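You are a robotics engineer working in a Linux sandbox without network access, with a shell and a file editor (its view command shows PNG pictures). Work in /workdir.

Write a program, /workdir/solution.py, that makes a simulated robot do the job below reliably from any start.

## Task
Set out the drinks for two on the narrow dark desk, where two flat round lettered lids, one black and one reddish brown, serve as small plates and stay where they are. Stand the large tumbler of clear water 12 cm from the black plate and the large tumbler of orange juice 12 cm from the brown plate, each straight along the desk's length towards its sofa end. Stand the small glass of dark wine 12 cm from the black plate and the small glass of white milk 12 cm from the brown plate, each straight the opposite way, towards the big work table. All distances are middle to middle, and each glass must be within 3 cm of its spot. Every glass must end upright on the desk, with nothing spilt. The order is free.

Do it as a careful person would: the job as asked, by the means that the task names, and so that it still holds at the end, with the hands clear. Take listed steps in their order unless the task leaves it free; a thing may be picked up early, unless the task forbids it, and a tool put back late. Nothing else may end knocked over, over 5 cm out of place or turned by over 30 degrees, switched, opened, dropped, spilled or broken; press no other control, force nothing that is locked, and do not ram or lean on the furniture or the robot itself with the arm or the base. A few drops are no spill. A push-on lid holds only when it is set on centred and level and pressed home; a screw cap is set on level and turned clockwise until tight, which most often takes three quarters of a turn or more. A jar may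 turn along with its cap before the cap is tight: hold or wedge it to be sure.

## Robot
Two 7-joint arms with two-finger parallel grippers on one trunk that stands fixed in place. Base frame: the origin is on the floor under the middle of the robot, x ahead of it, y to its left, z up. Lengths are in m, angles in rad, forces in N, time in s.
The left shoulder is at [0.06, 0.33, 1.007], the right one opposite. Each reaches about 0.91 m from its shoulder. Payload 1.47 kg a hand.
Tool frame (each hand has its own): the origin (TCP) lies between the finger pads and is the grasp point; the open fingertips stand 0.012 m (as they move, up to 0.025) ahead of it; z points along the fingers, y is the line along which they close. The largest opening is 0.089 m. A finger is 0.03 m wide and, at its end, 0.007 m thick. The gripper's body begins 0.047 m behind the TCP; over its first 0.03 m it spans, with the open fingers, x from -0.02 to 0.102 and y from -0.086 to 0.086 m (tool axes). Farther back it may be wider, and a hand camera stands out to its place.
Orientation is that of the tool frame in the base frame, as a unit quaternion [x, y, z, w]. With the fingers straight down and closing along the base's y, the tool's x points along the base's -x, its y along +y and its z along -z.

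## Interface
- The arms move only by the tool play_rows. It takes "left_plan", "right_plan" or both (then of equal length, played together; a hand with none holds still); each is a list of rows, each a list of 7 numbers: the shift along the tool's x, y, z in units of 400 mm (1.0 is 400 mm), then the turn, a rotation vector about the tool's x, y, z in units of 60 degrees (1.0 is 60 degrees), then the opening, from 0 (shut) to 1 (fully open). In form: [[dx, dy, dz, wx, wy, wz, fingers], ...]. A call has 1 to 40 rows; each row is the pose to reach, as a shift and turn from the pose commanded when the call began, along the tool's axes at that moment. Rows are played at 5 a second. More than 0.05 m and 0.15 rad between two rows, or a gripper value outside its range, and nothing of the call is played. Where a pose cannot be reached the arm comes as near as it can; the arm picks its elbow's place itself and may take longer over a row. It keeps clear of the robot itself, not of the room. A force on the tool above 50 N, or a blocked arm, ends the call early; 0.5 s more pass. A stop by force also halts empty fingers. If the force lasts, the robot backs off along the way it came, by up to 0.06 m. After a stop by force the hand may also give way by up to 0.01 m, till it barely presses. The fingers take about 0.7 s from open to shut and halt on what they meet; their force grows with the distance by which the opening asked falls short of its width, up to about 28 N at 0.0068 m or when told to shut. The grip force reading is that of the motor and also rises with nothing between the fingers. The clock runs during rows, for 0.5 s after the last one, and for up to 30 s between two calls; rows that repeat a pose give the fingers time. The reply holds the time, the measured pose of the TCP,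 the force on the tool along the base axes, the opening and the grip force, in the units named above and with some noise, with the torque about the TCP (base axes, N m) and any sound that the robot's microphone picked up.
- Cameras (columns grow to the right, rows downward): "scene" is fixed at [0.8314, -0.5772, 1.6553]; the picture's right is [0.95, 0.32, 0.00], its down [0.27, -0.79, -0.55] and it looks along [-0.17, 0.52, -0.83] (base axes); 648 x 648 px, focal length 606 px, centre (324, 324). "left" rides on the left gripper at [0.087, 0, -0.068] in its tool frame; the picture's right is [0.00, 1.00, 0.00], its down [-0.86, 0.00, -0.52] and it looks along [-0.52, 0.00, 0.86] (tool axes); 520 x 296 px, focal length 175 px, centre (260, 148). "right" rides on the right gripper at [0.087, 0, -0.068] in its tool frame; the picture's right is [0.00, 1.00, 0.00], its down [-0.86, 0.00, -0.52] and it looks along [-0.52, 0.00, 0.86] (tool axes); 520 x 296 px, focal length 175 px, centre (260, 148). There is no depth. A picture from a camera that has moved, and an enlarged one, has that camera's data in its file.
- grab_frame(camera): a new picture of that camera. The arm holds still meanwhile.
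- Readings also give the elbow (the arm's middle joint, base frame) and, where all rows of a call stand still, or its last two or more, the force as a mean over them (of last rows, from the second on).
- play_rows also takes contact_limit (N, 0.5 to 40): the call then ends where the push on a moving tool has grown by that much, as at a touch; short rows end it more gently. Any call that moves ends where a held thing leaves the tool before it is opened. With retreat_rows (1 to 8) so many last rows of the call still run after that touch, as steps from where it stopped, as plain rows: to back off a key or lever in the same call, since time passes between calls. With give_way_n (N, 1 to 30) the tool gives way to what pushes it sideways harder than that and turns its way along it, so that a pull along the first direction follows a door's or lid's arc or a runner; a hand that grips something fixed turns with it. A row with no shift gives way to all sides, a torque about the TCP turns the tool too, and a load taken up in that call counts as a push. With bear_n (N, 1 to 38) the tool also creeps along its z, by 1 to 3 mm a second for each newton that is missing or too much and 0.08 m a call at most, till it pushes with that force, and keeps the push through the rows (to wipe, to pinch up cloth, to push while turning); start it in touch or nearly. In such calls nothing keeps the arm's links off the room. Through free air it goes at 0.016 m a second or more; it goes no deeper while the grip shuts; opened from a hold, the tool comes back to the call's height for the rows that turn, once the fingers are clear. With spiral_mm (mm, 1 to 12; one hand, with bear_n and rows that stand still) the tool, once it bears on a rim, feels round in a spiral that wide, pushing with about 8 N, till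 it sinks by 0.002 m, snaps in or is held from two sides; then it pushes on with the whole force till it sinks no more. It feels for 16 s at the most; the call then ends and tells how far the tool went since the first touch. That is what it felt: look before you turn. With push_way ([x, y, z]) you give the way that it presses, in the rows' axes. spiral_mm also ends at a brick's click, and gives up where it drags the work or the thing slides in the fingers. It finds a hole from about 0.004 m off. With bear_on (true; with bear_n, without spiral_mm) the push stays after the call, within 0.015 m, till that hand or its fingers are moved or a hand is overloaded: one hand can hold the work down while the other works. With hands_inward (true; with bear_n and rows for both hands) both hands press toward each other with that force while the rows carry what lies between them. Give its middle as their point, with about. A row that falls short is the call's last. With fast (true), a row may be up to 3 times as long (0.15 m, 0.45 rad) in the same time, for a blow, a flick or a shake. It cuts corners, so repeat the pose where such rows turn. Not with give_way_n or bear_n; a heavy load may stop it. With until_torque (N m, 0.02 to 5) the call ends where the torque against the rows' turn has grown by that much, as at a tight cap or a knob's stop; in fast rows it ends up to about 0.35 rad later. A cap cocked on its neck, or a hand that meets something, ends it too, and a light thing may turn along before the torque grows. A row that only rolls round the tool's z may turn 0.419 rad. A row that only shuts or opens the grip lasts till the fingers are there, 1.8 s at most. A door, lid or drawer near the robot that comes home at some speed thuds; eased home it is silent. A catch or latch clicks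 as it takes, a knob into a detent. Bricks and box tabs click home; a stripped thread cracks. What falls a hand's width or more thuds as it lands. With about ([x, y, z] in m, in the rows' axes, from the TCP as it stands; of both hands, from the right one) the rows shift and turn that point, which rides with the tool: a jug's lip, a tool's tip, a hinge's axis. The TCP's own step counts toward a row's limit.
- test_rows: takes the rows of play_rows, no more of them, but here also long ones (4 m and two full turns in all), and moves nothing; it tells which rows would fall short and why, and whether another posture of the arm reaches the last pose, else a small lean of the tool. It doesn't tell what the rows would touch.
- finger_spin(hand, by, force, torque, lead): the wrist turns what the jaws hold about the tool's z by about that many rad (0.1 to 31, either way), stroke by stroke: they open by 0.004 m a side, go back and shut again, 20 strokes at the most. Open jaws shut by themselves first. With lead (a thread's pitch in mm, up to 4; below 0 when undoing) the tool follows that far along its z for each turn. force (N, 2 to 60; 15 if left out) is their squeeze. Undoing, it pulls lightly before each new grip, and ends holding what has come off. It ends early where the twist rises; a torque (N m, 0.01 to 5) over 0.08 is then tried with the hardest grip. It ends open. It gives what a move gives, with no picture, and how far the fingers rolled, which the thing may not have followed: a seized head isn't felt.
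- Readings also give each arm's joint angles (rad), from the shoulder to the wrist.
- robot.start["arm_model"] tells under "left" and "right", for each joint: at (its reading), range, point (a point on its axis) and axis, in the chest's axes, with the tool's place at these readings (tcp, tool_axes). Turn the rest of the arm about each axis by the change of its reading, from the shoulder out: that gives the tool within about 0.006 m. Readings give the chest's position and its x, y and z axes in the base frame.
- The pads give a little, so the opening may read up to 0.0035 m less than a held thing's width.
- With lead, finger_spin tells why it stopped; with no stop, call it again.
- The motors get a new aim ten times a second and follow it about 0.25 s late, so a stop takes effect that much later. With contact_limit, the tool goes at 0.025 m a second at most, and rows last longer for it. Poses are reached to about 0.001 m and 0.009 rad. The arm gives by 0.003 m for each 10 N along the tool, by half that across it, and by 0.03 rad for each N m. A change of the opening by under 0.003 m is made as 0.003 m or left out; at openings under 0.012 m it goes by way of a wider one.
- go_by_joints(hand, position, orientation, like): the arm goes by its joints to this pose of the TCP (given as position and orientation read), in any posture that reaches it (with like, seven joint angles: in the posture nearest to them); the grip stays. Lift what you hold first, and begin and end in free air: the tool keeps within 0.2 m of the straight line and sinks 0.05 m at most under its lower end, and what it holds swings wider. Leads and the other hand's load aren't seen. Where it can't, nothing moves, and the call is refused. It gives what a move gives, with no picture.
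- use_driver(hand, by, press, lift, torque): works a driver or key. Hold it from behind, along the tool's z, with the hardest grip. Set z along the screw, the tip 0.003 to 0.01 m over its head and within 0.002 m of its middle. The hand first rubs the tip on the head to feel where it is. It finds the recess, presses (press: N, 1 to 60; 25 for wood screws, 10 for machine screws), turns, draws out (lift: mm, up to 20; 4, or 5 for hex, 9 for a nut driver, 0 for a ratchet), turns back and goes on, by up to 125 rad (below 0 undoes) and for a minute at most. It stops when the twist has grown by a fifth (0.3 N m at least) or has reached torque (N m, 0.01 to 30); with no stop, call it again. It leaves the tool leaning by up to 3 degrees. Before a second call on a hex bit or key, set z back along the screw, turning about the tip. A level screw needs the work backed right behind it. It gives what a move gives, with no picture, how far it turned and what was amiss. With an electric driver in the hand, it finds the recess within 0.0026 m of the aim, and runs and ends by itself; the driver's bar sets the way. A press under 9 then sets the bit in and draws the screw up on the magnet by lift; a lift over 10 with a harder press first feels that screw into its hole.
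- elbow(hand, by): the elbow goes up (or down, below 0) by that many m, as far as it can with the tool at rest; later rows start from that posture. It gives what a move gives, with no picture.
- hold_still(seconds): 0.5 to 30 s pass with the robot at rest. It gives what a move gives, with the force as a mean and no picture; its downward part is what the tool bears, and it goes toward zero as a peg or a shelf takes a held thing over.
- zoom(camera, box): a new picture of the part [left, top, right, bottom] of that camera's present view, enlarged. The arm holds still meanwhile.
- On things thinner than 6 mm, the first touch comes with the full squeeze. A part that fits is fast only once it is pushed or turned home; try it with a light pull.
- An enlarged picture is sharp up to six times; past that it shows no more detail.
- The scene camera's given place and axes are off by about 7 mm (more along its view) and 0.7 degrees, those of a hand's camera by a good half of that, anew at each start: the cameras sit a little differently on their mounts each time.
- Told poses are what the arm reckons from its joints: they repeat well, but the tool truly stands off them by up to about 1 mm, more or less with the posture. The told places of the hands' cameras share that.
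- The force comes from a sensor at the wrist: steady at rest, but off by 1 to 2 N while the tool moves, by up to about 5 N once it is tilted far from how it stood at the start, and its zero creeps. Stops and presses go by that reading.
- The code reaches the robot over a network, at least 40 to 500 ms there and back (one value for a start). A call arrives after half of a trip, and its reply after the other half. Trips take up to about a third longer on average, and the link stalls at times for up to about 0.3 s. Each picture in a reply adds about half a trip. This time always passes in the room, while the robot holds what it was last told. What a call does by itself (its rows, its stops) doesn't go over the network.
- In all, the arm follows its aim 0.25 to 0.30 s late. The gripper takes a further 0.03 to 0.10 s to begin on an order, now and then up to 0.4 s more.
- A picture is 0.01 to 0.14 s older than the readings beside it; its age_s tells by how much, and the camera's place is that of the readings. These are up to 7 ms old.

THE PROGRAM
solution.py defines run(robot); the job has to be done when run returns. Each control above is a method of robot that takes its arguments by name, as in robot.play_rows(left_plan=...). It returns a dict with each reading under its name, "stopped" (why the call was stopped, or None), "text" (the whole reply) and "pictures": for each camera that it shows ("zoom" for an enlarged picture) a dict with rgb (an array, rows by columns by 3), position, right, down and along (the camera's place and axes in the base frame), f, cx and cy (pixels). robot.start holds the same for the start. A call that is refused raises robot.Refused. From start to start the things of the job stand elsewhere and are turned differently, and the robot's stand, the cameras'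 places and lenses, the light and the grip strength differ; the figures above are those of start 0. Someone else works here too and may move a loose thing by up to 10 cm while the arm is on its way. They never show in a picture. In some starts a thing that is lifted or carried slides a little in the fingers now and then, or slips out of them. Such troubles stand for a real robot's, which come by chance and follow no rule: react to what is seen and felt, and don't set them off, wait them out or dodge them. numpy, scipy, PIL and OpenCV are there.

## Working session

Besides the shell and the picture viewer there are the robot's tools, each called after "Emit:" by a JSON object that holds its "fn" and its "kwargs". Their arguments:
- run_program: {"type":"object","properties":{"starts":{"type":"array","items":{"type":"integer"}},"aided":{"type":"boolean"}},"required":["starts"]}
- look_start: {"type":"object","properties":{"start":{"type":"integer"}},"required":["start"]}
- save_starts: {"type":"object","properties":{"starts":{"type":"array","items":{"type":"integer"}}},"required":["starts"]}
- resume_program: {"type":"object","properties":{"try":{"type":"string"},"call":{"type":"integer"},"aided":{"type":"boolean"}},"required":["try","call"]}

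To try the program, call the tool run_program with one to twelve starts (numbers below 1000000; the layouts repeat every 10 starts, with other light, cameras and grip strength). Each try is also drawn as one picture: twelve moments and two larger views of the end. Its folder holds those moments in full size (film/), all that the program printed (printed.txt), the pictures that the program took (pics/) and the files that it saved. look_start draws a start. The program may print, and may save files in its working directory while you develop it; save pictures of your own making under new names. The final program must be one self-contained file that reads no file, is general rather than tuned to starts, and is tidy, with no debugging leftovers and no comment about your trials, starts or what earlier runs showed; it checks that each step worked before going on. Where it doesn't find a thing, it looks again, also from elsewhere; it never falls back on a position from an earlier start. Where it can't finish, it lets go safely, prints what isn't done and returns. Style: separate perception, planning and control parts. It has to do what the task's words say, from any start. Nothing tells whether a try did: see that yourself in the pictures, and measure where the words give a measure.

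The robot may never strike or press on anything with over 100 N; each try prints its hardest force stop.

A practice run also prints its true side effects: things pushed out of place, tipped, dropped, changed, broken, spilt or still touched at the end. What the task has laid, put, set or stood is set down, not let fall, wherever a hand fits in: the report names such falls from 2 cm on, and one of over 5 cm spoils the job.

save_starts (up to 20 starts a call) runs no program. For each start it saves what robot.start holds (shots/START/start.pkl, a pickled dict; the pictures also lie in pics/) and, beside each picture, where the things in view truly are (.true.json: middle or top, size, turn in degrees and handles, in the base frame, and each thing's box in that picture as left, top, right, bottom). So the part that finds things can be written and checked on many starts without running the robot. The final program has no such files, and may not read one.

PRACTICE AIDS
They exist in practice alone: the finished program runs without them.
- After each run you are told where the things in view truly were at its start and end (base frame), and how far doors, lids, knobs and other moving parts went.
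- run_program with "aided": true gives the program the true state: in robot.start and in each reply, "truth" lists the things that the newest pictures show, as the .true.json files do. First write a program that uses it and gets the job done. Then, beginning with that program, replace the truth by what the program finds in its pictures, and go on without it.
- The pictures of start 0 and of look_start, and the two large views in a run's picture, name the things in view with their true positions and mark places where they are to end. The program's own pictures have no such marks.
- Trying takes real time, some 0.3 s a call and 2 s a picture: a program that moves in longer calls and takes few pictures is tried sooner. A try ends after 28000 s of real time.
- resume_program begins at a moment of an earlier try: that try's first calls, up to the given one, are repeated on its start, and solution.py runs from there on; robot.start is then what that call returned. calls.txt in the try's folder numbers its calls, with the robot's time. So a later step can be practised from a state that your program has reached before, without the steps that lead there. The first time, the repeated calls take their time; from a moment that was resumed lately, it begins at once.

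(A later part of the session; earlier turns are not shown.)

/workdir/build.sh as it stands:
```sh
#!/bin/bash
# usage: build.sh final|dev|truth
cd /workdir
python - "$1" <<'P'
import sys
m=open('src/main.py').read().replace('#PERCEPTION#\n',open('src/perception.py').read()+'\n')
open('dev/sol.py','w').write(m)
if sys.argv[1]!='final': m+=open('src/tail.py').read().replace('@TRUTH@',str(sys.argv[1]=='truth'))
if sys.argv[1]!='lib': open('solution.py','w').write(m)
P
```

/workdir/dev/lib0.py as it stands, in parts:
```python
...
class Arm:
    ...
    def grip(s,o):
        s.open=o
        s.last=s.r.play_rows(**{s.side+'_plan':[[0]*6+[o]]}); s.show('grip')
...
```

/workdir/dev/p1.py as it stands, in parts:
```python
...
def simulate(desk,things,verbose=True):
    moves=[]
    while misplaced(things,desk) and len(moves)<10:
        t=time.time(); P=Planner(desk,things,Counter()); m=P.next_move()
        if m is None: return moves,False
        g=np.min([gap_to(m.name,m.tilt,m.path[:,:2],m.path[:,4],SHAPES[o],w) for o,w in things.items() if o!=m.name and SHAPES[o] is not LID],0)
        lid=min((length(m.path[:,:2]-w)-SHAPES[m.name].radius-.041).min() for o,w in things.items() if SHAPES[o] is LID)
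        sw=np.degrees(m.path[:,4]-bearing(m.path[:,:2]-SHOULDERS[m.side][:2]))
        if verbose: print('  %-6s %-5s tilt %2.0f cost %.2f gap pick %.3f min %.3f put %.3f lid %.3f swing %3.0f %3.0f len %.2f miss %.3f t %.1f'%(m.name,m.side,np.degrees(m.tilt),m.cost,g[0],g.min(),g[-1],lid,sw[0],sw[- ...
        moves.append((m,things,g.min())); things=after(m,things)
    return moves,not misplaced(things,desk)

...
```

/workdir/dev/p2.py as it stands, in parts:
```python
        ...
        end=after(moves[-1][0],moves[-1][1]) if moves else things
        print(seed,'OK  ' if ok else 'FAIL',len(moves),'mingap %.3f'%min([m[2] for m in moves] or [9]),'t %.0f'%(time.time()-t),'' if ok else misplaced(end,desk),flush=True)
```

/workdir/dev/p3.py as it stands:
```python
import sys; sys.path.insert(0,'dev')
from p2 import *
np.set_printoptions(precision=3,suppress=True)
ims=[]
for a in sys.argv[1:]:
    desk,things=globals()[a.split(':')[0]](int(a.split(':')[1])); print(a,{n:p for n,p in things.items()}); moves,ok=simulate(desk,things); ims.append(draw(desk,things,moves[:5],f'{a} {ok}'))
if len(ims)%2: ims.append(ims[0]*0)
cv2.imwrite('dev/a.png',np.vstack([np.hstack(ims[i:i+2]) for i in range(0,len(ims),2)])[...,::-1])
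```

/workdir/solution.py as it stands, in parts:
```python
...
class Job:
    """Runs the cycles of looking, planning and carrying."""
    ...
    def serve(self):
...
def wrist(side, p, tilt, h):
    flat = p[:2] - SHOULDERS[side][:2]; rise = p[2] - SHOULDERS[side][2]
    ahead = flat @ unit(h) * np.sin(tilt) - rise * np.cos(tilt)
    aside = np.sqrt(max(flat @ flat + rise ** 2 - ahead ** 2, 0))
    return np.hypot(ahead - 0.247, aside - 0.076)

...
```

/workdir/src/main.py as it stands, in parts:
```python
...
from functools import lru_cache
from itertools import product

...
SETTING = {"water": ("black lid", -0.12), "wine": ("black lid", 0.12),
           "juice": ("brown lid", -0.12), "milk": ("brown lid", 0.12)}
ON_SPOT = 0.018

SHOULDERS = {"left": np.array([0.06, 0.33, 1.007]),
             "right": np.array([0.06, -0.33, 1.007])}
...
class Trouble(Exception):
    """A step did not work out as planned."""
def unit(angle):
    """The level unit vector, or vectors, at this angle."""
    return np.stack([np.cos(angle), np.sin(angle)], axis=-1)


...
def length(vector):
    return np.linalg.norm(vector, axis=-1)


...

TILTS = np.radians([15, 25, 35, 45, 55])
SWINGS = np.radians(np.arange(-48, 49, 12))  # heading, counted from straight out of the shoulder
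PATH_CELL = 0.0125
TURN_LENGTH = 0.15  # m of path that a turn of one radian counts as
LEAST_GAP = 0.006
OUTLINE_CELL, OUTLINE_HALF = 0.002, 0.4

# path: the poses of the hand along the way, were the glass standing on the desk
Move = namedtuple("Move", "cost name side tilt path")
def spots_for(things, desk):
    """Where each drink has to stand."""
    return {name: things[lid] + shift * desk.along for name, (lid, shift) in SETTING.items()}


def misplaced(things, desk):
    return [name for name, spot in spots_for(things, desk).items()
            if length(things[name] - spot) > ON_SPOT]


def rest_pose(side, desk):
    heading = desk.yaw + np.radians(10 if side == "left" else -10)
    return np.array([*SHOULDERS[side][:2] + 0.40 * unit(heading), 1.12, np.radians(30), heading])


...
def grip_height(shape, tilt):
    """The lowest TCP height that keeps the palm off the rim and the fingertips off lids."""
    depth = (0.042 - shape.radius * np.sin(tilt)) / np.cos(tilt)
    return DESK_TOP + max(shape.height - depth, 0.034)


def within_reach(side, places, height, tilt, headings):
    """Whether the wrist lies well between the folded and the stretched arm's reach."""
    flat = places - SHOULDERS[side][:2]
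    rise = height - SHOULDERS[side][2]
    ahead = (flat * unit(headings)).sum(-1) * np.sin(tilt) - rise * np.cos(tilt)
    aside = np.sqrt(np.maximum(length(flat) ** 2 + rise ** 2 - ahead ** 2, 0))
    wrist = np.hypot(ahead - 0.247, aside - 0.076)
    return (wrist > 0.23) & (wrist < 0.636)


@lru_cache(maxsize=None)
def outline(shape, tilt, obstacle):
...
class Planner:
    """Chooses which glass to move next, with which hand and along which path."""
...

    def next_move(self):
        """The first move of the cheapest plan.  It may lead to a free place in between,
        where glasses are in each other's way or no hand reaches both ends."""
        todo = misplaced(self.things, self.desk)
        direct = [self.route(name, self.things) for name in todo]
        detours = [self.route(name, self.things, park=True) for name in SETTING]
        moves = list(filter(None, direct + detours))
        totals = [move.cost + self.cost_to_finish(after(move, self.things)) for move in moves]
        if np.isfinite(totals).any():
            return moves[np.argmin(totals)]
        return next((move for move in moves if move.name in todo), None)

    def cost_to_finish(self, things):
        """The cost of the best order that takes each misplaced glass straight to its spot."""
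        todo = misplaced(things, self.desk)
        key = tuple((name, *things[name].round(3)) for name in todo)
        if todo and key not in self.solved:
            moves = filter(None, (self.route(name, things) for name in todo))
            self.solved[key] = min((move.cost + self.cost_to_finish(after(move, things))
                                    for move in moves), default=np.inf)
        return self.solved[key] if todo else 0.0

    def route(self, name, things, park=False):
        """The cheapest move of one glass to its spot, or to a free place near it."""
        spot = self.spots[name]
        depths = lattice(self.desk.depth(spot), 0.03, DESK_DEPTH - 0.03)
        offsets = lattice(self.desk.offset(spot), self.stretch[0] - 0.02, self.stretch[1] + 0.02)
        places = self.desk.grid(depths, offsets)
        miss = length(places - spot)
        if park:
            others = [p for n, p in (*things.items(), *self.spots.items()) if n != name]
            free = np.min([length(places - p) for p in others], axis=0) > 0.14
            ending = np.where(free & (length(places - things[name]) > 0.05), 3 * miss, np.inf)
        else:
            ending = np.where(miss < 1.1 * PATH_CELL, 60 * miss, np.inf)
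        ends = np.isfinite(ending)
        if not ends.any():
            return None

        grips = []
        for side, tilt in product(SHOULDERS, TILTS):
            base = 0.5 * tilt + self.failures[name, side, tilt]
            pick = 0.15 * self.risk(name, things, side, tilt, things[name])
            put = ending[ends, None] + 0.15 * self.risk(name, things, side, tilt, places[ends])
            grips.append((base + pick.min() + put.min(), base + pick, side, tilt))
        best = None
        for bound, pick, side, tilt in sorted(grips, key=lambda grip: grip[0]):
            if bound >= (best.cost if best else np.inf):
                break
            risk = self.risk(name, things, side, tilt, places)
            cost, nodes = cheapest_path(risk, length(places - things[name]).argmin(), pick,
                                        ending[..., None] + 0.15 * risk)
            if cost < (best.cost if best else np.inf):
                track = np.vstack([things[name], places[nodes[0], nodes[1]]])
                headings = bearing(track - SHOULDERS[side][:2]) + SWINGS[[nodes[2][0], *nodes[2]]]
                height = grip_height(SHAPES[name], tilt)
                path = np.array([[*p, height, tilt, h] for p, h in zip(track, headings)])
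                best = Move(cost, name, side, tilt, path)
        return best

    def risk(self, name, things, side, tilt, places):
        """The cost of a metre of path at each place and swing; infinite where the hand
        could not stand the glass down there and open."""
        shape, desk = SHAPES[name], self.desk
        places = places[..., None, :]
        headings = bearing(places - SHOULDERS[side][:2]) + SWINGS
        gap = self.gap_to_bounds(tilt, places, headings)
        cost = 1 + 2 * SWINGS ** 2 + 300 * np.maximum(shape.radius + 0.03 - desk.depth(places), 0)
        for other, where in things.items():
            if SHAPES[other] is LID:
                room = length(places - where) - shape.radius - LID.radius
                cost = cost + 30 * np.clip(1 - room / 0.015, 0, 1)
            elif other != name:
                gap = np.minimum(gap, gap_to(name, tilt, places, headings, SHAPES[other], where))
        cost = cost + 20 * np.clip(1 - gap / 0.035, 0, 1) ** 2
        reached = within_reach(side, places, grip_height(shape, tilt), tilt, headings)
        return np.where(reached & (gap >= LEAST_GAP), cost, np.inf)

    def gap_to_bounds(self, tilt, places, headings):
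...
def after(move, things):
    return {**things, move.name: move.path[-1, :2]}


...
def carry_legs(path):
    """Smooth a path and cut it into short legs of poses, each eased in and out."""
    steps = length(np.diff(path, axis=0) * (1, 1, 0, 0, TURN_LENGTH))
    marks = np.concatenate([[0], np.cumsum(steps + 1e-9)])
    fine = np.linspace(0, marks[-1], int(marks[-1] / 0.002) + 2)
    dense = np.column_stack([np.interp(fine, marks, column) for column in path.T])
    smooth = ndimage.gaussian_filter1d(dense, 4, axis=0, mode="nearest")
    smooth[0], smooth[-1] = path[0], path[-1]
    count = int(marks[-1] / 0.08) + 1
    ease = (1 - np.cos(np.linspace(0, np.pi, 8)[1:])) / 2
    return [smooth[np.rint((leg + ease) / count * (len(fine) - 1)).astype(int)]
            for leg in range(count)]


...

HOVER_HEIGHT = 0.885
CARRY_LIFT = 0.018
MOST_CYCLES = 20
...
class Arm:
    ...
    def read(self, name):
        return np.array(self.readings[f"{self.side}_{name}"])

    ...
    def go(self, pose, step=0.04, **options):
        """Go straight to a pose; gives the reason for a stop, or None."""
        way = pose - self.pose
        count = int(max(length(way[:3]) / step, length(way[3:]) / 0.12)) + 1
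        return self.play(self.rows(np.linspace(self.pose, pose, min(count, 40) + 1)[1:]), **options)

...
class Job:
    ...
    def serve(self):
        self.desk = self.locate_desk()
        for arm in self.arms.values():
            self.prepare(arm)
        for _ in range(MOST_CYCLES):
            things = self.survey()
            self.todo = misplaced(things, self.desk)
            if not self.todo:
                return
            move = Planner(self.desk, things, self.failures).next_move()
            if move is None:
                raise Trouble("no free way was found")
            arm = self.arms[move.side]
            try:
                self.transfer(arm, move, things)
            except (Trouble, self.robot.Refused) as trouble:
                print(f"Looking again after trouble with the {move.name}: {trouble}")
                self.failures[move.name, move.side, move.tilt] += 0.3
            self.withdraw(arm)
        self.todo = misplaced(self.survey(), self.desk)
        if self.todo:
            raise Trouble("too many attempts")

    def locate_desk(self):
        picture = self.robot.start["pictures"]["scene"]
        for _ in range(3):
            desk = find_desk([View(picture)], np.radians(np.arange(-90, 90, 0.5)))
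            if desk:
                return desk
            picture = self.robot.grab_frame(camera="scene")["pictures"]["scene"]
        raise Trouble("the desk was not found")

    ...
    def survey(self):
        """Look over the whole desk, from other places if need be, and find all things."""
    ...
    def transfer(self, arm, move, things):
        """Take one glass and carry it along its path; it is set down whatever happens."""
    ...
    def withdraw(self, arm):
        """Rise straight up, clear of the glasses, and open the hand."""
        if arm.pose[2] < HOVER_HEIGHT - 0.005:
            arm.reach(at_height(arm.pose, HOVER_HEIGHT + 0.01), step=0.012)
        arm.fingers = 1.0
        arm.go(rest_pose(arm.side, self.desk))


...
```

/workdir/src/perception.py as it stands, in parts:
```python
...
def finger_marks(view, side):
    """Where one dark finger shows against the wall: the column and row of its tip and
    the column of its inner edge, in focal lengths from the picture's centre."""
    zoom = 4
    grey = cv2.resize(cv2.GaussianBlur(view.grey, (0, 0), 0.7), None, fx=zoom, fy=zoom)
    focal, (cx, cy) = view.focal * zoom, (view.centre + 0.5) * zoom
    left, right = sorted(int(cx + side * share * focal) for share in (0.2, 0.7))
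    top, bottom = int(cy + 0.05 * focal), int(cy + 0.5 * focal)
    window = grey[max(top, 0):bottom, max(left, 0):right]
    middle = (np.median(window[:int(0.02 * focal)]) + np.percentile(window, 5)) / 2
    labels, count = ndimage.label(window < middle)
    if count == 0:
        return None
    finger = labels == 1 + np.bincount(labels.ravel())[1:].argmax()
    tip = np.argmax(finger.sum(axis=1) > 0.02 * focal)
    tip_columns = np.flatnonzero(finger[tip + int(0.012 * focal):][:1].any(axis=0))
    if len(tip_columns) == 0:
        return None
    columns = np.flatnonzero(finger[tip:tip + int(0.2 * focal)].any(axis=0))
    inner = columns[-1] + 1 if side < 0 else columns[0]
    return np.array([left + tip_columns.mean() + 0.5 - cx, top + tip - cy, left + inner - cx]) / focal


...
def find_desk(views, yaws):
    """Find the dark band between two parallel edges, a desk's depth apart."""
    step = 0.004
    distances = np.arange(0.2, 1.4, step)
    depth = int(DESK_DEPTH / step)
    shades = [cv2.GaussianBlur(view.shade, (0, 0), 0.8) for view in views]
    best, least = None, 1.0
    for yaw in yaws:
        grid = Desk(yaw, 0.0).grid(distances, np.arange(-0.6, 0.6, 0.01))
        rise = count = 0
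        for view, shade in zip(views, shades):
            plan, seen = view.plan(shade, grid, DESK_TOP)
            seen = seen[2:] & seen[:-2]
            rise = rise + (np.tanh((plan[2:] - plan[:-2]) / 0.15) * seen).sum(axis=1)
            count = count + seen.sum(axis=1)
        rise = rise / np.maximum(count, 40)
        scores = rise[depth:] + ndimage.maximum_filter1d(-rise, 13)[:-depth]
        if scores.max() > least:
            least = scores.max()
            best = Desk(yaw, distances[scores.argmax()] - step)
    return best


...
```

```bash
cd /workdir && head -12 runs/011_start0/printed.txt | cut -c1-150 && python - <<'E'
m=open('src/main.py').read()
def rep(a,b):
    global m
    assert m.count(a)==1,(m.count(a),a); m=m.replace(a,b)
def block(a,b,new):
    global m
    i=m.index(a); j=m.index(b,i); m=m[:i]+new+m[j:]
rep("ON_SPOT = 0.018\n","ON_SPOT = 0.015  # a glass farther off is moved, if it can be stood any better\nNEAR_SPOT = 0.025  # a glass farther off does not count as placed\n")
rep("TILTS = np.radians([15, 25, 35, 45, 55])\n","TILTS = np.radians([-10, 0, 15, 25, 35, 45, 55])\nEASY_TILT = np.radians(15)\n")
rep("PATH_CELL = 0.0125\n","PATH_CELL = 0.01\n")
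rep("LEAST_GAP = 0.006\n","LEAST_GAP = 0.006\nFOLDED, STRETCHED = 0.23, 0.644  # the wrist's least and greatest distance from the shoulder\nHOVER_HEIGHT = 0.885\n")
rep("HOVER_HEIGHT = 0.885\nCARRY_LIFT","CARRY_LIFT")
block("def misplaced(","def rest_pose(",'''def misplaced(things, desk, tolerance):
    return [name for name, spot in spots_for(things, desk).items()
            if length(things[name] - spot) > tolerance]


''')
rep("shape.radius * np.sin(tilt)) / np.cos(tilt)","shape.radius * np.sin(abs(tilt))) / np.cos(tilt)")
block("def within_reach(","@lru_cache",'''def wrist_distance(side, places, height, tilt, headings):
    """How far the wrist is from the shoulder when the TCP is at these places."""
    flat = places - SHOULDERS[side][:2]
    rise = height - SHOULDERS[side][2]
    ahead = (flat * unit(headings)).sum(-1) * np.sin(tilt) - rise * np.cos(tilt)
    aside = np.sqrt(np.maximum(length(flat) ** 2 + rise ** 2 - ahead ** 2, 0))
    return np.hypot(ahead - 0.247, aside - 0.076)


''')
block("    def next_move(","    def route(",'''    def next_move(self):
        """The first move of the cheapest plan, or None if no move betters anything.
        It may lead to a free place in between, where glasses are in each other's way
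        or no hand reaches both ends."""
        todo = frozenset(misplaced(self.things, self.desk, ON_SPOT))
        best, least = None, self.cost_to_leave(self.things)
        for name, park in product(SETTING, (False, True)):
            move = self.route(name, self.things, park) if todo and (park or name in todo) else None
            if move:
                rest = todo | {name} if park else todo - {name}
                total = move.cost + self.cost_to_finish(after(move, self.things), rest)
                if total < least:
                    best, least = move, total
        return best

    def cost_to_leave(self, things):
        """The cost of leaving all glasses where they stand."""
        misses = [length(things[name] - spot) for name, spot in self.spots.items()]
        return sum(MISS_COST * miss if miss < NEAR_SPOT else UNDONE_COST for miss in misses)

    def cost_to_finish(self, things, todo):
        """The cost of the best order of taking these glasses straight to their spots."""
        key = todo, tuple(np.ravel(list(things.values())).round(3))
        if key not in self.solved:
            moves = filter(None, (self.route(name, things, park=False) for name in todo))
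            totals = [move.cost + self.cost_to_finish(after(move, things), todo - {move.name})
                      for move in moves]
            self.solved[key] = min([self.cost_to_leave(things), *totals])
        return self.solved[key]

''')
rep("def route(self, name, things, park=False):","def route(self, name, things, park):")
rep("ending = np.where(miss < 1.1 * PATH_CELL, 60 * miss, np.inf)","ending = np.where(miss < NEAR_SPOT - 0.004, MISS_COST * miss, np.inf)")
rep("base = 0.5 * tilt + self.failures","base = 0.15 + 0.5 * abs(tilt - EASY_TILT) + self.failures")
rep('''        best = None
        for bound, pick, side, tilt in sorted(grips, key=lambda grip: grip[0]):
            if bound >= (best.cost if best else np.inf):
                break''','''        best, least = None, np.inf
        for bound, pick, side, tilt in sorted(grips, key=lambda grip: grip[0]):
            if bound >= least:
                break''')
rep("            if cost < (best.cost if best else np.inf):\n","            if cost < least:\n")
rep("                best = Move(cost, name, side, tilt, path)\n","                best = Move(cost - ending[nodes[0][-1], nodes[1][-1]], name, side, tilt, path)\n                least = cost\n")
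rep('''        reached = within_reach(side, places, grip_height(shape, tilt), tilt, headings)
        return np.where(reached & (gap >= LEAST_GAP), cost, np.inf)
''','''        wrist = np.array([wrist_distance(side, places, height, tilt, headings)
                          for height in (grip_height(shape, tilt), HOVER_HEIGHT)])
        spare = STRETCHED - wrist.max(axis=0)
        cost = cost + 10 * np.clip(1 - spare / 0.012, 0, 1) ** 2
        return np.where((wrist[0] > FOLDED) & (spare > 0) & (gap >= LEAST_GAP), cost, np.inf)
''')
rep("LEAST_GAP = 0.006\n","MISS_COST = 60.0  # m of path that a miss of one metre counts as\nUNDONE_COST = 1000.0\nLEAST_GAP = 0.006\n")
block("        for _ in range(MOST_CYCLES):","    def locate_desk(",'''        for cycle in count():
            things = self.survey()
            self.todo = misplaced(things, self.desk, NEAR_SPOT)
            move = Planner(self.desk, things, self.failures).next_move()
            if move is None or cycle == MOST_CYCLES:
                break
            arm = self.arms[move.side]
            try:
                self.transfer(arm, move, things)
            except (Trouble, self.robot.Refused) as trouble:
                print(f"Looking again after trouble with the {move.name}: {trouble}")
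                self.failures[move.name, move.side, move.tilt] += 0.3
            self.withdraw(arm)
        if self.todo:
            raise Trouble("too many attempts" if move else "no free way within reach")

''')
rep("from itertools import product","from itertools import count, product")
m=m.replace("count = int(marks[-1] / 0.08) + 1","legs = int(marks[-1] / 0.08) + 1").replace("(leg + ease) / count *","(leg + ease) / legs *").replace("for leg in range(count)]","for leg in range(legs)]")
m=m.replace("count = int(max(length(way[:3])","steps = int(max(length(way[:3])").replace("min(count, 40)","min(steps, 40)")
open('src/main.py','w').write(m)
p=open('src/perception.py').read()
p=p.replace("labels, count = ndimage.label(window < middle)\n    if count == 0:","labels, blobs = ndimage.label(window < middle)\n    if blobs == 0:")
p=p.replace("rise = count = 0","rise = samples = 0").replace("count = count + seen.sum","samples = samples + seen.sum").replace("np.maximum(count, 40)","np.maximum(samples, 40)")
open('src/perception.py','w').write(p)
s=open('dev/p1.py').read()
s=s.replace("while misplaced(things,desk) and len(moves)<10:","while len(moves)<10:").replace("if m is None: return moves,False","if m is None: break").replace("not misplaced(things,desk)","not misplaced(things,desk,NEAR_SPOT)")
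open('dev/p1.py','w').write(s)
s=open('dev/p2.py').read().replace("misplaced(end,desk)","misplaced(end,desk,NEAR_SPOT)"); open('dev/p2.py','w').write(s)
E
grep -n "count" src/*.py; ./build.sh lib; export OMP_NUM_THREADS=1; python dev/p3.py moved:0 fresh:8 fresh:13 fresh:22 fresh:42 > dev/o2.txt & python dev/p1.py; wait; cut -c1-130 dev/o2.txt
```

```text
left 45 -18 0 R 0.869 wrist 0.650 left hand would fall short: row 2 (row 2: the arm is stretched; short by 0.013 m and 0.0 rad; no clear posture
left 55 -18 0 R 0.878 wrist 0.651 left hand would fall short: row 2 (row 2: the arm is stretched; short by 0.01 m and 0.0 rad; no clear posture 
left 65 -18 0 R 0.875 wrist 0.650 left hand would fall short: row 2 (row 2: the arm is stretched; short by 0.009 m and 0.0 rad; no clear posture
left 55 0 0 R 0.878 wrist 0.651 left hand would fall short: row 2 (row 2: the arm is stretched; short by 0.01 m and 0.0 rad; no clear posture 
left 55 -18 24 R 0.870 wrist 0.651 left hand would fall short: row 2 (row 2: the arm is stretched; short by 0.013 m and 0.0 rad; no clear posture
left 15 0 0 R 0.781 wrist 0.644 left hand would fall short: row 1 (row 1: the arm is stretched; short by 0.004 m and 0.0 rad; another posture 
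left 0 40 0 R 0.172 wrist 0.097 left hand would fall short: row 2 (row 2: joint 4 at its end (1 is at the shoulder); short by 0.016 m and 0.0 
left 0 70 0 R 0.172 wrist 0.097 left hand would fall short: row 2 (row 2: joint 4 at its end (1 is at the shoulder); short by 0.016 m and 0.0 
left 15 40 0 R 0.238 wrist 0.102 left hand would fall short: row 2 (row 2: the arm would meet the robot's body; short by 0.025 m and 0.0 rad; a
left 0 40 36 R 0.172 wrist 0.097 left hand would fall short: row 2 (row 2: joint 4 at its end (1 is at the shoulder); short by 0.016 m and 0.0 
left 0 40 -36 R 0.172 wrist 0.097 left hand would fall short: row 2 (row 2: joint 4 at its end (1 is at the shoulder); short by 0.016 m and 0.0 
left 35 40 0 R 0.299 wrist 0.120 left hand would fall short: row 2 (row 2: the arm would meet the robot's body; short by 0.103 m and 0.0 rad; a
src/main.py:13:from itertools import count, product
src/main.py:43:NEAR_SPOT = 0.025  # a glass farther off does not count as placed
src/main.py:130:SWINGS = np.radians(np.arange(-48, 49, 12))  # heading, counted from straight out of the shoulder
src/main.py:132:TURN_LENGTH = 0.15  # m of path that a turn of one radian counts as
src/main.py:133:MISS_COST = 60.0  # m of path that a miss of one metre counts as
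src/main.py:497:        for cycle in count():
src/perception.py:72:    finger = labels == 1 + np.bincount(labels.ravel())[1:].argmax()
0
  wine   left  tilt 25 cost 0.80 gap pick 0.135 min 0.128 put 0.255 lid 0.017 swing   0   0 len 0.27 miss 0.000 t 10.8
  water  left  tilt 25 cost 0.78 gap pick 0.089 min 0.035 put 0.045 lid 0.039 swing   0   0 len 0.24 miss 0.000 t 5.5
  juice  right tilt 25 cost 0.89 gap pick 0.213 min 0.213 put 0.277 lid 0.017 swing   0   0 len 0.36 miss 0.000 t 3.2
  milk   right tilt 45 cost 0.93 gap pick 0.036 min 0.036 put 0.110 lid 0.048 swing   0   0 len 0.22 miss 0.000 t 1.4
1
  water  left  tilt 15 cost 0.49 gap pick 0.065 min 0.065 put 0.080 lid 0.039 swing   0   0 len 0.05 miss 0.000 t 7.6
  wine   left  tilt 25 cost 0.74 gap pick 0.129 min 0.064 put 0.114 lid 0.017 swing   0   0 len 0.21 miss 0.000 t 3.0
  juice  right tilt 35 cost 0.90 gap pick 0.244 min 0.174 put 0.185 lid 0.039 swing   0   0 len 0.28 miss 0.000 t 1.8
  milk   left  tilt 35 cost 1.58 gap pick 0.040 min 0.024 put 0.030 lid 0.017 swing  12   0 len 0.27 miss 0.010 t 1.8
2
  milk   left  tilt 15 cost 0.63 gap pick 0.121 min 0.091 put 0.091 lid 0.048 swing   0   0 len 0.18 miss 0.000 t 12.2
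  water  left  tilt 55 cost 1.20 gap pick 0.064 min 0.025 put 0.032 lid 0.017 swing   0   0 len 0.33 miss 0.000 t 5.2
  wine   left  tilt 45 cost 1.45 gap pick 0.231 min 0.118 put 0.118 lid 0.048 swing  48   0 len 0.27 miss 0.000 t 2.8
  juice  left  tilt 25 cost 0.75 gap pick 0.139 min 0.098 put 0.162 lid 0.017 swing   0   0 len 0.22 miss 0.000 t 1.7
3
  wine   left  tilt 15 cost 0.61 gap pick 0.234 min 0.230 put 0.274 lid 0.017 swing   0   0 len 0.16 miss 0.000 t 7.3
  juice  right tilt 15 cost 0.53 gap pick 0.093 min 0.093 put 0.148 lid 0.039 swing   0   0 len 0.08 miss 0.000 t 4.1
  water  left  tilt 45 cost 0.90 gap pick 0.041 min 0.041 put 0.151 lid 0.039 swing   0   0 len 0.19 miss 0.000 t 2.3
  milk   right tilt 25 cost 0.73 gap pick 0.097 min 0.044 put 0.102 lid 0.017 swing   0   0 len 0.20 miss 0.000 t 1.2
4
  water  left  tilt 55 cost 1.29 gap pick 0.044 min 0.033 put 0.124 lid 0.039 swing   0   0 len 0.48 miss 0.000 t 6.0
  wine   left  tilt 55 cost 1.18 gap pick 0.157 min 0.100 put 0.115 lid 0.034 swing   0   0 len 0.38 miss 0.000 t 4.3
  juice  right tilt 25 cost 0.76 gap pick 0.306 min 0.254 put 0.254 lid 0.039 swing   0   0 len 0.23 miss 0.000 t 2.3
  milk   right tilt 25 cost 0.70 gap pick 0.136 min 0.104 put 0.104 lid 0.048 swing   0   0 len 0.12 miss 0.000 t 1.2
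5
  water  left  tilt 15 cost 1.62 gap pick 0.152 min 0.073 put 0.097 lid 0.039 swing   0   0 len 0.29 miss 0.000 t 11.4
  juice  right tilt 15 cost 0.58 gap pick 0.047 min 0.047 put 0.163 lid 0.039 swing   0   0 len 0.13 miss 0.000 t 6.0
  wine   left  tilt 15 cost 0.70 gap pick 0.047 min 0.047 put 0.110 lid 0.017 swing   0   0 len 0.26 miss 0.000 t 3.4
  milk   right tilt 35 cost 1.10 gap pick 0.147 min 0.043 put 0.043 lid 0.017 swing   0   0 len 0.48 miss 0.000 t 1.9
6
  water  right tilt 15 cost 0.72 gap pick 0.037 min 0.036 put 0.057 lid 0.039 swing  36  12 len 0.04 miss 0.000 t 9.8
  wine   left  tilt 15 cost 0.59 gap pick 0.174 min 0.115 put 0.115 lid 0.048 swing   0   0 len 0.14 miss 0.000 t 4.8
  juice  right tilt 15 cost 0.62 gap pick 0.112 min 0.081 put 0.126 lid 0.017 swing   0   0 len 0.17 miss 0.000 t 2.5
  milk   right tilt 35 cost 0.93 gap pick 0.044 min 0.035 put 0.035 lid 0.036 swing  12  36 len 0.06 miss 0.000 t 1.6
7
  water  left  tilt 25 cost 0.58 gap pick 0.179 min 0.168 put 0.174 lid 0.039 swing   0   0 len 0.04 miss 0.000 t 10.9
  wine   left  tilt 25 cost 0.80 gap pick 0.154 min 0.072 put 0.110 lid 0.017 swing   0   0 len 0.26 miss 0.000 t 6.4
  juice  right tilt 15 cost 0.76 gap pick 0.102 min 0.102 put 0.281 lid 0.017 swing   0   0 len 0.31 miss 0.000 t 3.4
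  milk   right tilt 15 cost 1.45 gap pick 0.190 min 0.106 put 0.106 lid 0.048 swing   0   0 len 0.29 miss 0.000 t 2.0
8
  water  left  tilt 45 cost 0.99 gap pick 0.095 min 0.095 put 0.199 lid 0.039 swing   0   0 len 0.29 miss 0.000 t 9.1
  wine   left  tilt 35 cost 0.96 gap pick 0.198 min 0.084 put 0.114 lid 0.017 swing   0   0 len 0.34 miss 0.000 t 4.5
  juice  right tilt 15 cost 0.56 gap pick 0.085 min 0.080 put 0.102 lid 0.039 swing   0   0 len 0.11 miss 0.000 t 2.2
  milk   right tilt 15 cost 0.58 gap pick 0.073 min 0.066 put 0.108 lid 0.017 swing   0   0 len 0.13 miss 0.000 t 1.3
9
  water  left  tilt 45 cost 1.01 gap pick 0.128 min 0.099 put 0.237 lid 0.017 swing   0   0 len 0.31 miss 0.000 t 8.3
  wine   left  tilt 35 cost 0.81 gap pick 0.218 min 0.114 put 0.114 lid 0.048 swing   0   0 len 0.19 miss 0.000 t 4.1
  milk   right tilt 25 cost 1.80 gap pick 0.064 min 0.037 put 0.039 lid 0.020 swing   0   0 len 0.26 miss 0.000 t 2.2
  juice  right tilt 15 cost 0.59 gap pick 0.193 min 0.152 put 0.152 lid 0.039 swing   0   0 len 0.15 miss 0.000 t 0.8
moved:0 {'water': array([0.637, 0.023]), 'juice': array([ 0.621, -0.171]), 'wine': array([0.608, 0.278]), 'milk': array([0.875, 0.
  milk   left  tilt 55 cost 1.27 gap pick 0.045 min 0.036 put 0.036 lid 0.167 swing -12 -24 len 0.09 miss 0.170 t 7.9
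  water  left  tilt 25 cost 0.78 gap pick 0.089 min 0.062 put 0.087 lid 0.039 swing   0   0 len 0.24 miss 0.000 t 9.4
  juice  right tilt 25 cost 0.89 gap pick 0.203 min 0.201 put 0.277 lid 0.017 swing   0   0 len 0.36 miss 0.000 t 5.9
  wine   left  tilt 25 cost 0.80 gap pick 0.165 min 0.076 put 0.112 lid 0.017 swing   0   0 len 0.27 miss 0.000 t 2.1
  milk   right tilt 45 cost 0.88 gap pick 0.068 min 0.068 put 0.110 lid 0.048 swing   0   0 len 0.17 miss 0.000 t 1.0
fresh:8 {'black lid': array([0.896, 0.154]), 'brown lid': array([ 0.694, -0.251]), 'water': array([ 0.604, -0.033]), 'juice': arra
  water  left  tilt 55 cost 1.10 gap pick 0.155 min 0.050 put 0.106 lid 0.041 swing   0   0 len 0.30 miss 0.020 t 7.6
  wine   left  tilt 45 cost 0.95 gap pick 0.168 min 0.079 put 0.115 lid 0.017 swing   0   0 len 0.25 miss 0.000 t 7.7
  juice  right tilt 15 cost 0.65 gap pick 0.155 min 0.151 put 0.171 lid 0.039 swing   0   0 len 0.15 miss 0.000 t 4.3
  milk   right tilt 25 cost 0.69 gap pick 0.080 min 0.079 put 0.105 lid 0.030 swing   0   0 len 0.15 miss 0.000 t 2.0
fresh:13 {'black lid': array([0.854, 0.135]), 'brown lid': array([ 0.911, -0.204]), 'water': array([0.779, 0.058]), 'juice': array
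  wine   left  tilt 25 cost 0.92 gap pick 0.173 min 0.078 put 0.078 lid 0.048 swing   0   0 len 0.24 miss 0.000 t 4.6
  juice  right tilt 45 cost 0.98 gap pick 0.114 min 0.082 put 0.157 lid 0.017 swing   0   0 len 0.27 miss 0.000 t 2.1
  milk   right tilt 55 cost 1.73 gap pick 0.155 min 0.038 put 0.042 lid 0.034 swing   0   0 len 0.36 miss 0.020 t 1.2
  water  left  tilt 45 cost 0.85 gap pick 0.109 min 0.035 put 0.035 lid 0.017 swing -12 -12 len 0.09 miss 0.000 t 1.4
fresh:22 {'black lid': array([0.342, 0.629]), 'brown lid': array([0.783, 0.437]), 'water': array([0.328, 0.514]), 'juice': array([
  wine   left  tilt 15 cost 0.70 gap pick 0.044 min 0.043 put 0.086 lid 0.017 swing   0   0 len 0.25 miss 0.000 t 6.3
  juice  left  tilt 35 cost 1.40 gap pick 0.197 min 0.196 put 0.300 lid 0.017 swing   0   0 len 0.36 miss 0.000 t 3.0
  milk   left  tilt 15 cost 0.91 gap pick 0.029 min 0.029 put 0.138 lid 0.048 swing  12 -12 len 0.23 miss 0.000 t 1.4
  water  left  tilt  0 cost 0.69 gap pick 0.117 min 0.107 put 0.143 lid 0.017 swing   0   0 len 0.11 miss 0.000 t 1.0
fresh:42 {'black lid': array([0.341, 0.607]), 'brown lid': array([0.573, 0.358]), 'water': array([0.398, 0.508]), 'juice': array([
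  water  left  tilt 15 cost 0.48 gap pick 0.143 min 0.142 put 0.163 lid 0.029 swing   0   0 len 0.03 miss 0.000 t 7.1
  milk   left  tilt  0 cost 1.49 gap pick 0.083 min 0.028 put 0.028 lid 0.017 swing   0 -36 len 0.39 miss 0.000 t 4.4
  wine   left  tilt  0 cost 0.66 gap pick 0.130 min 0.111 put 0.112 lid 0.048 swing   0   0 len 0.08 miss 0.000 t 2.1
  juice  left  tilt 15 cost 0.59 gap pick 0.133 min 0.122 put 0.157 lid 0.017 swing   0   0 len 0.14 miss 0.000 t 1.3
```

```bash
cd /workdir && ./build.sh dev && cat >> solution.py <<'E'

_real_spots = spots_for
def _run(robot):
    global spots_for
    job = Job(robot); desk = job.locate_desk()
    if abs(desk.yaw) > .4:
        fake = {"wine": np.array([0.215, 0.585]), "water": np.array([0.31, 0.485])}
    else:
        fake = {"milk": np.array([0.879, 0.048]), "water": np.array([0.90, -0.12])}
    spots_for = lambda things, desk: {n: fake.get(n, things[n]) for n in SETTING}
    try: job.serve()
    except Trouble as t: print("phase 1:", t)
    print("phase 2")
    spots_for = _real_spots
    job.prepare = lambda arm: None
    job.serve()
    print("done")
E
```

```text
(no output)
```

Emit:
{"fn": "run_program", "kwargs": {"starts": [40,42], "aided": true}}

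```text
start 40: the program crashed; ended at 497 s after 313 calls; force stops 0; side effects: none; picture: runs/012_start40/film.png
truly, at the start (base frame, m): tumbler middle [0.637, 0.023, 0.786], turned 69.0 degrees; narrow desk top top [0.73, 0.0, 0.74], turned 180.0 degrees; tumbler middle [0.621, -0.171, 0.786], turned -59.0 degrees; crystal candle holder middle [0.608, 0.278, 0.769], turned -82.0 degrees; crystal candle holder middle [0.821, 0.034, 0.769], turned -177.0 degrees; desk drawer middle [0.676, -0.151, 0.673], slid to 0.0 (shut 0.0, open 0.3); wax tin lid middle [0.84, -0.297, 0.744], turned 180.0 degrees
truly, at the end (base frame, m): tumbler middle [0.821, 0.168, 0.786], turned 73.0 degrees; narrow desk top top [0.73, 0.0, 0.74], turned 180.0 degrees; tumbler middle [0.838, -0.417, 0.786], turned -82.0 degrees; crystal candle holder middle [0.819, 0.407, 0.769], turned -71.0 degrees; crystal candle holder middle [0.88, 0.048, 0.769], turned -175.0 degrees
truly, parts that move: desk drawer slides from 0 (shut) to 300 (open) mm: 0 at the start, 0 to 0 on the way, 0 at the end; speaker power key slides from 0 (shut) to 2 (open) mm: -0 at the start, -0 to -0 on the way, -0 at the end; speaker play key slides from 0 (shut) to 2 (open) mm: -0 at the start, -0 to -0 on the way, -0 at the end; speaker volume down key slides from 0 (shut) to 2 (open) mm: -0 at the start, -0 to -0 on the way, -0 at the end
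phase 2
Traceback (most recent call last):
  File "solution.py", line 988, in run
    _run(Spy(robot))
    ~~~~^^^^^^^^^^^^
  File "solution.py", line 1006, in _run
    job.serve()
    ~~~~~~~~~^^
  File "solution.py", line 788, in serve
    raise Trouble("too many attempts" if move else "no free way within reach")
<run_path>.Trouble: no free way within reach

start 42: the program ran to its end; ended at 650 s after 444 calls; force stops 0; side effects: none; picture: runs/012_start42/film.png
truly, at the start (base frame, m): tumbler middle [0.435, 0.68, 0.786], turned -45.0 degrees; narrow desk top top [0.516, 0.516, 0.74], turned -135.0 degrees; tumbler middle [0.66, 0.238, 0.786], turned -93.0 degrees; crystal candle holder middle [0.305, 0.647, 0.769], turned -164.0 degrees; crystal candle holder middle [0.513, 0.425, 0.769], turned -25.0 degrees; polish tin lid middle [0.611, 0.662, 0.744], turned -135.0 degrees; desk drawer middle [0.585, 0.372, 0.673], slid to 0.0 (shut 0.0, open 0.3)
truly, at the end (base frame, m): tumbler middle [0.696, 0.579, 0.786], turned -67.0 degrees; narrow desk top top [0.516, 0.516, 0.74], turned -135.0 degrees; tumbler middle [0.85, 0.293, 0.786], turned -86.0 degrees; crystal candle holder middle [0.525, 0.746, 0.769], turned 149.0 degrees; crystal candle holder middle [0.678, 0.46, 0.769], turned -36.0 degrees
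truly, parts that move: desk drawer slides from 0 (shut) to 300 (open) mm: 0 at the start, 0 to 0 on the way, 0 at the end
Looking again after trouble with the water: something may have been moved into its way
phase 2
done
```

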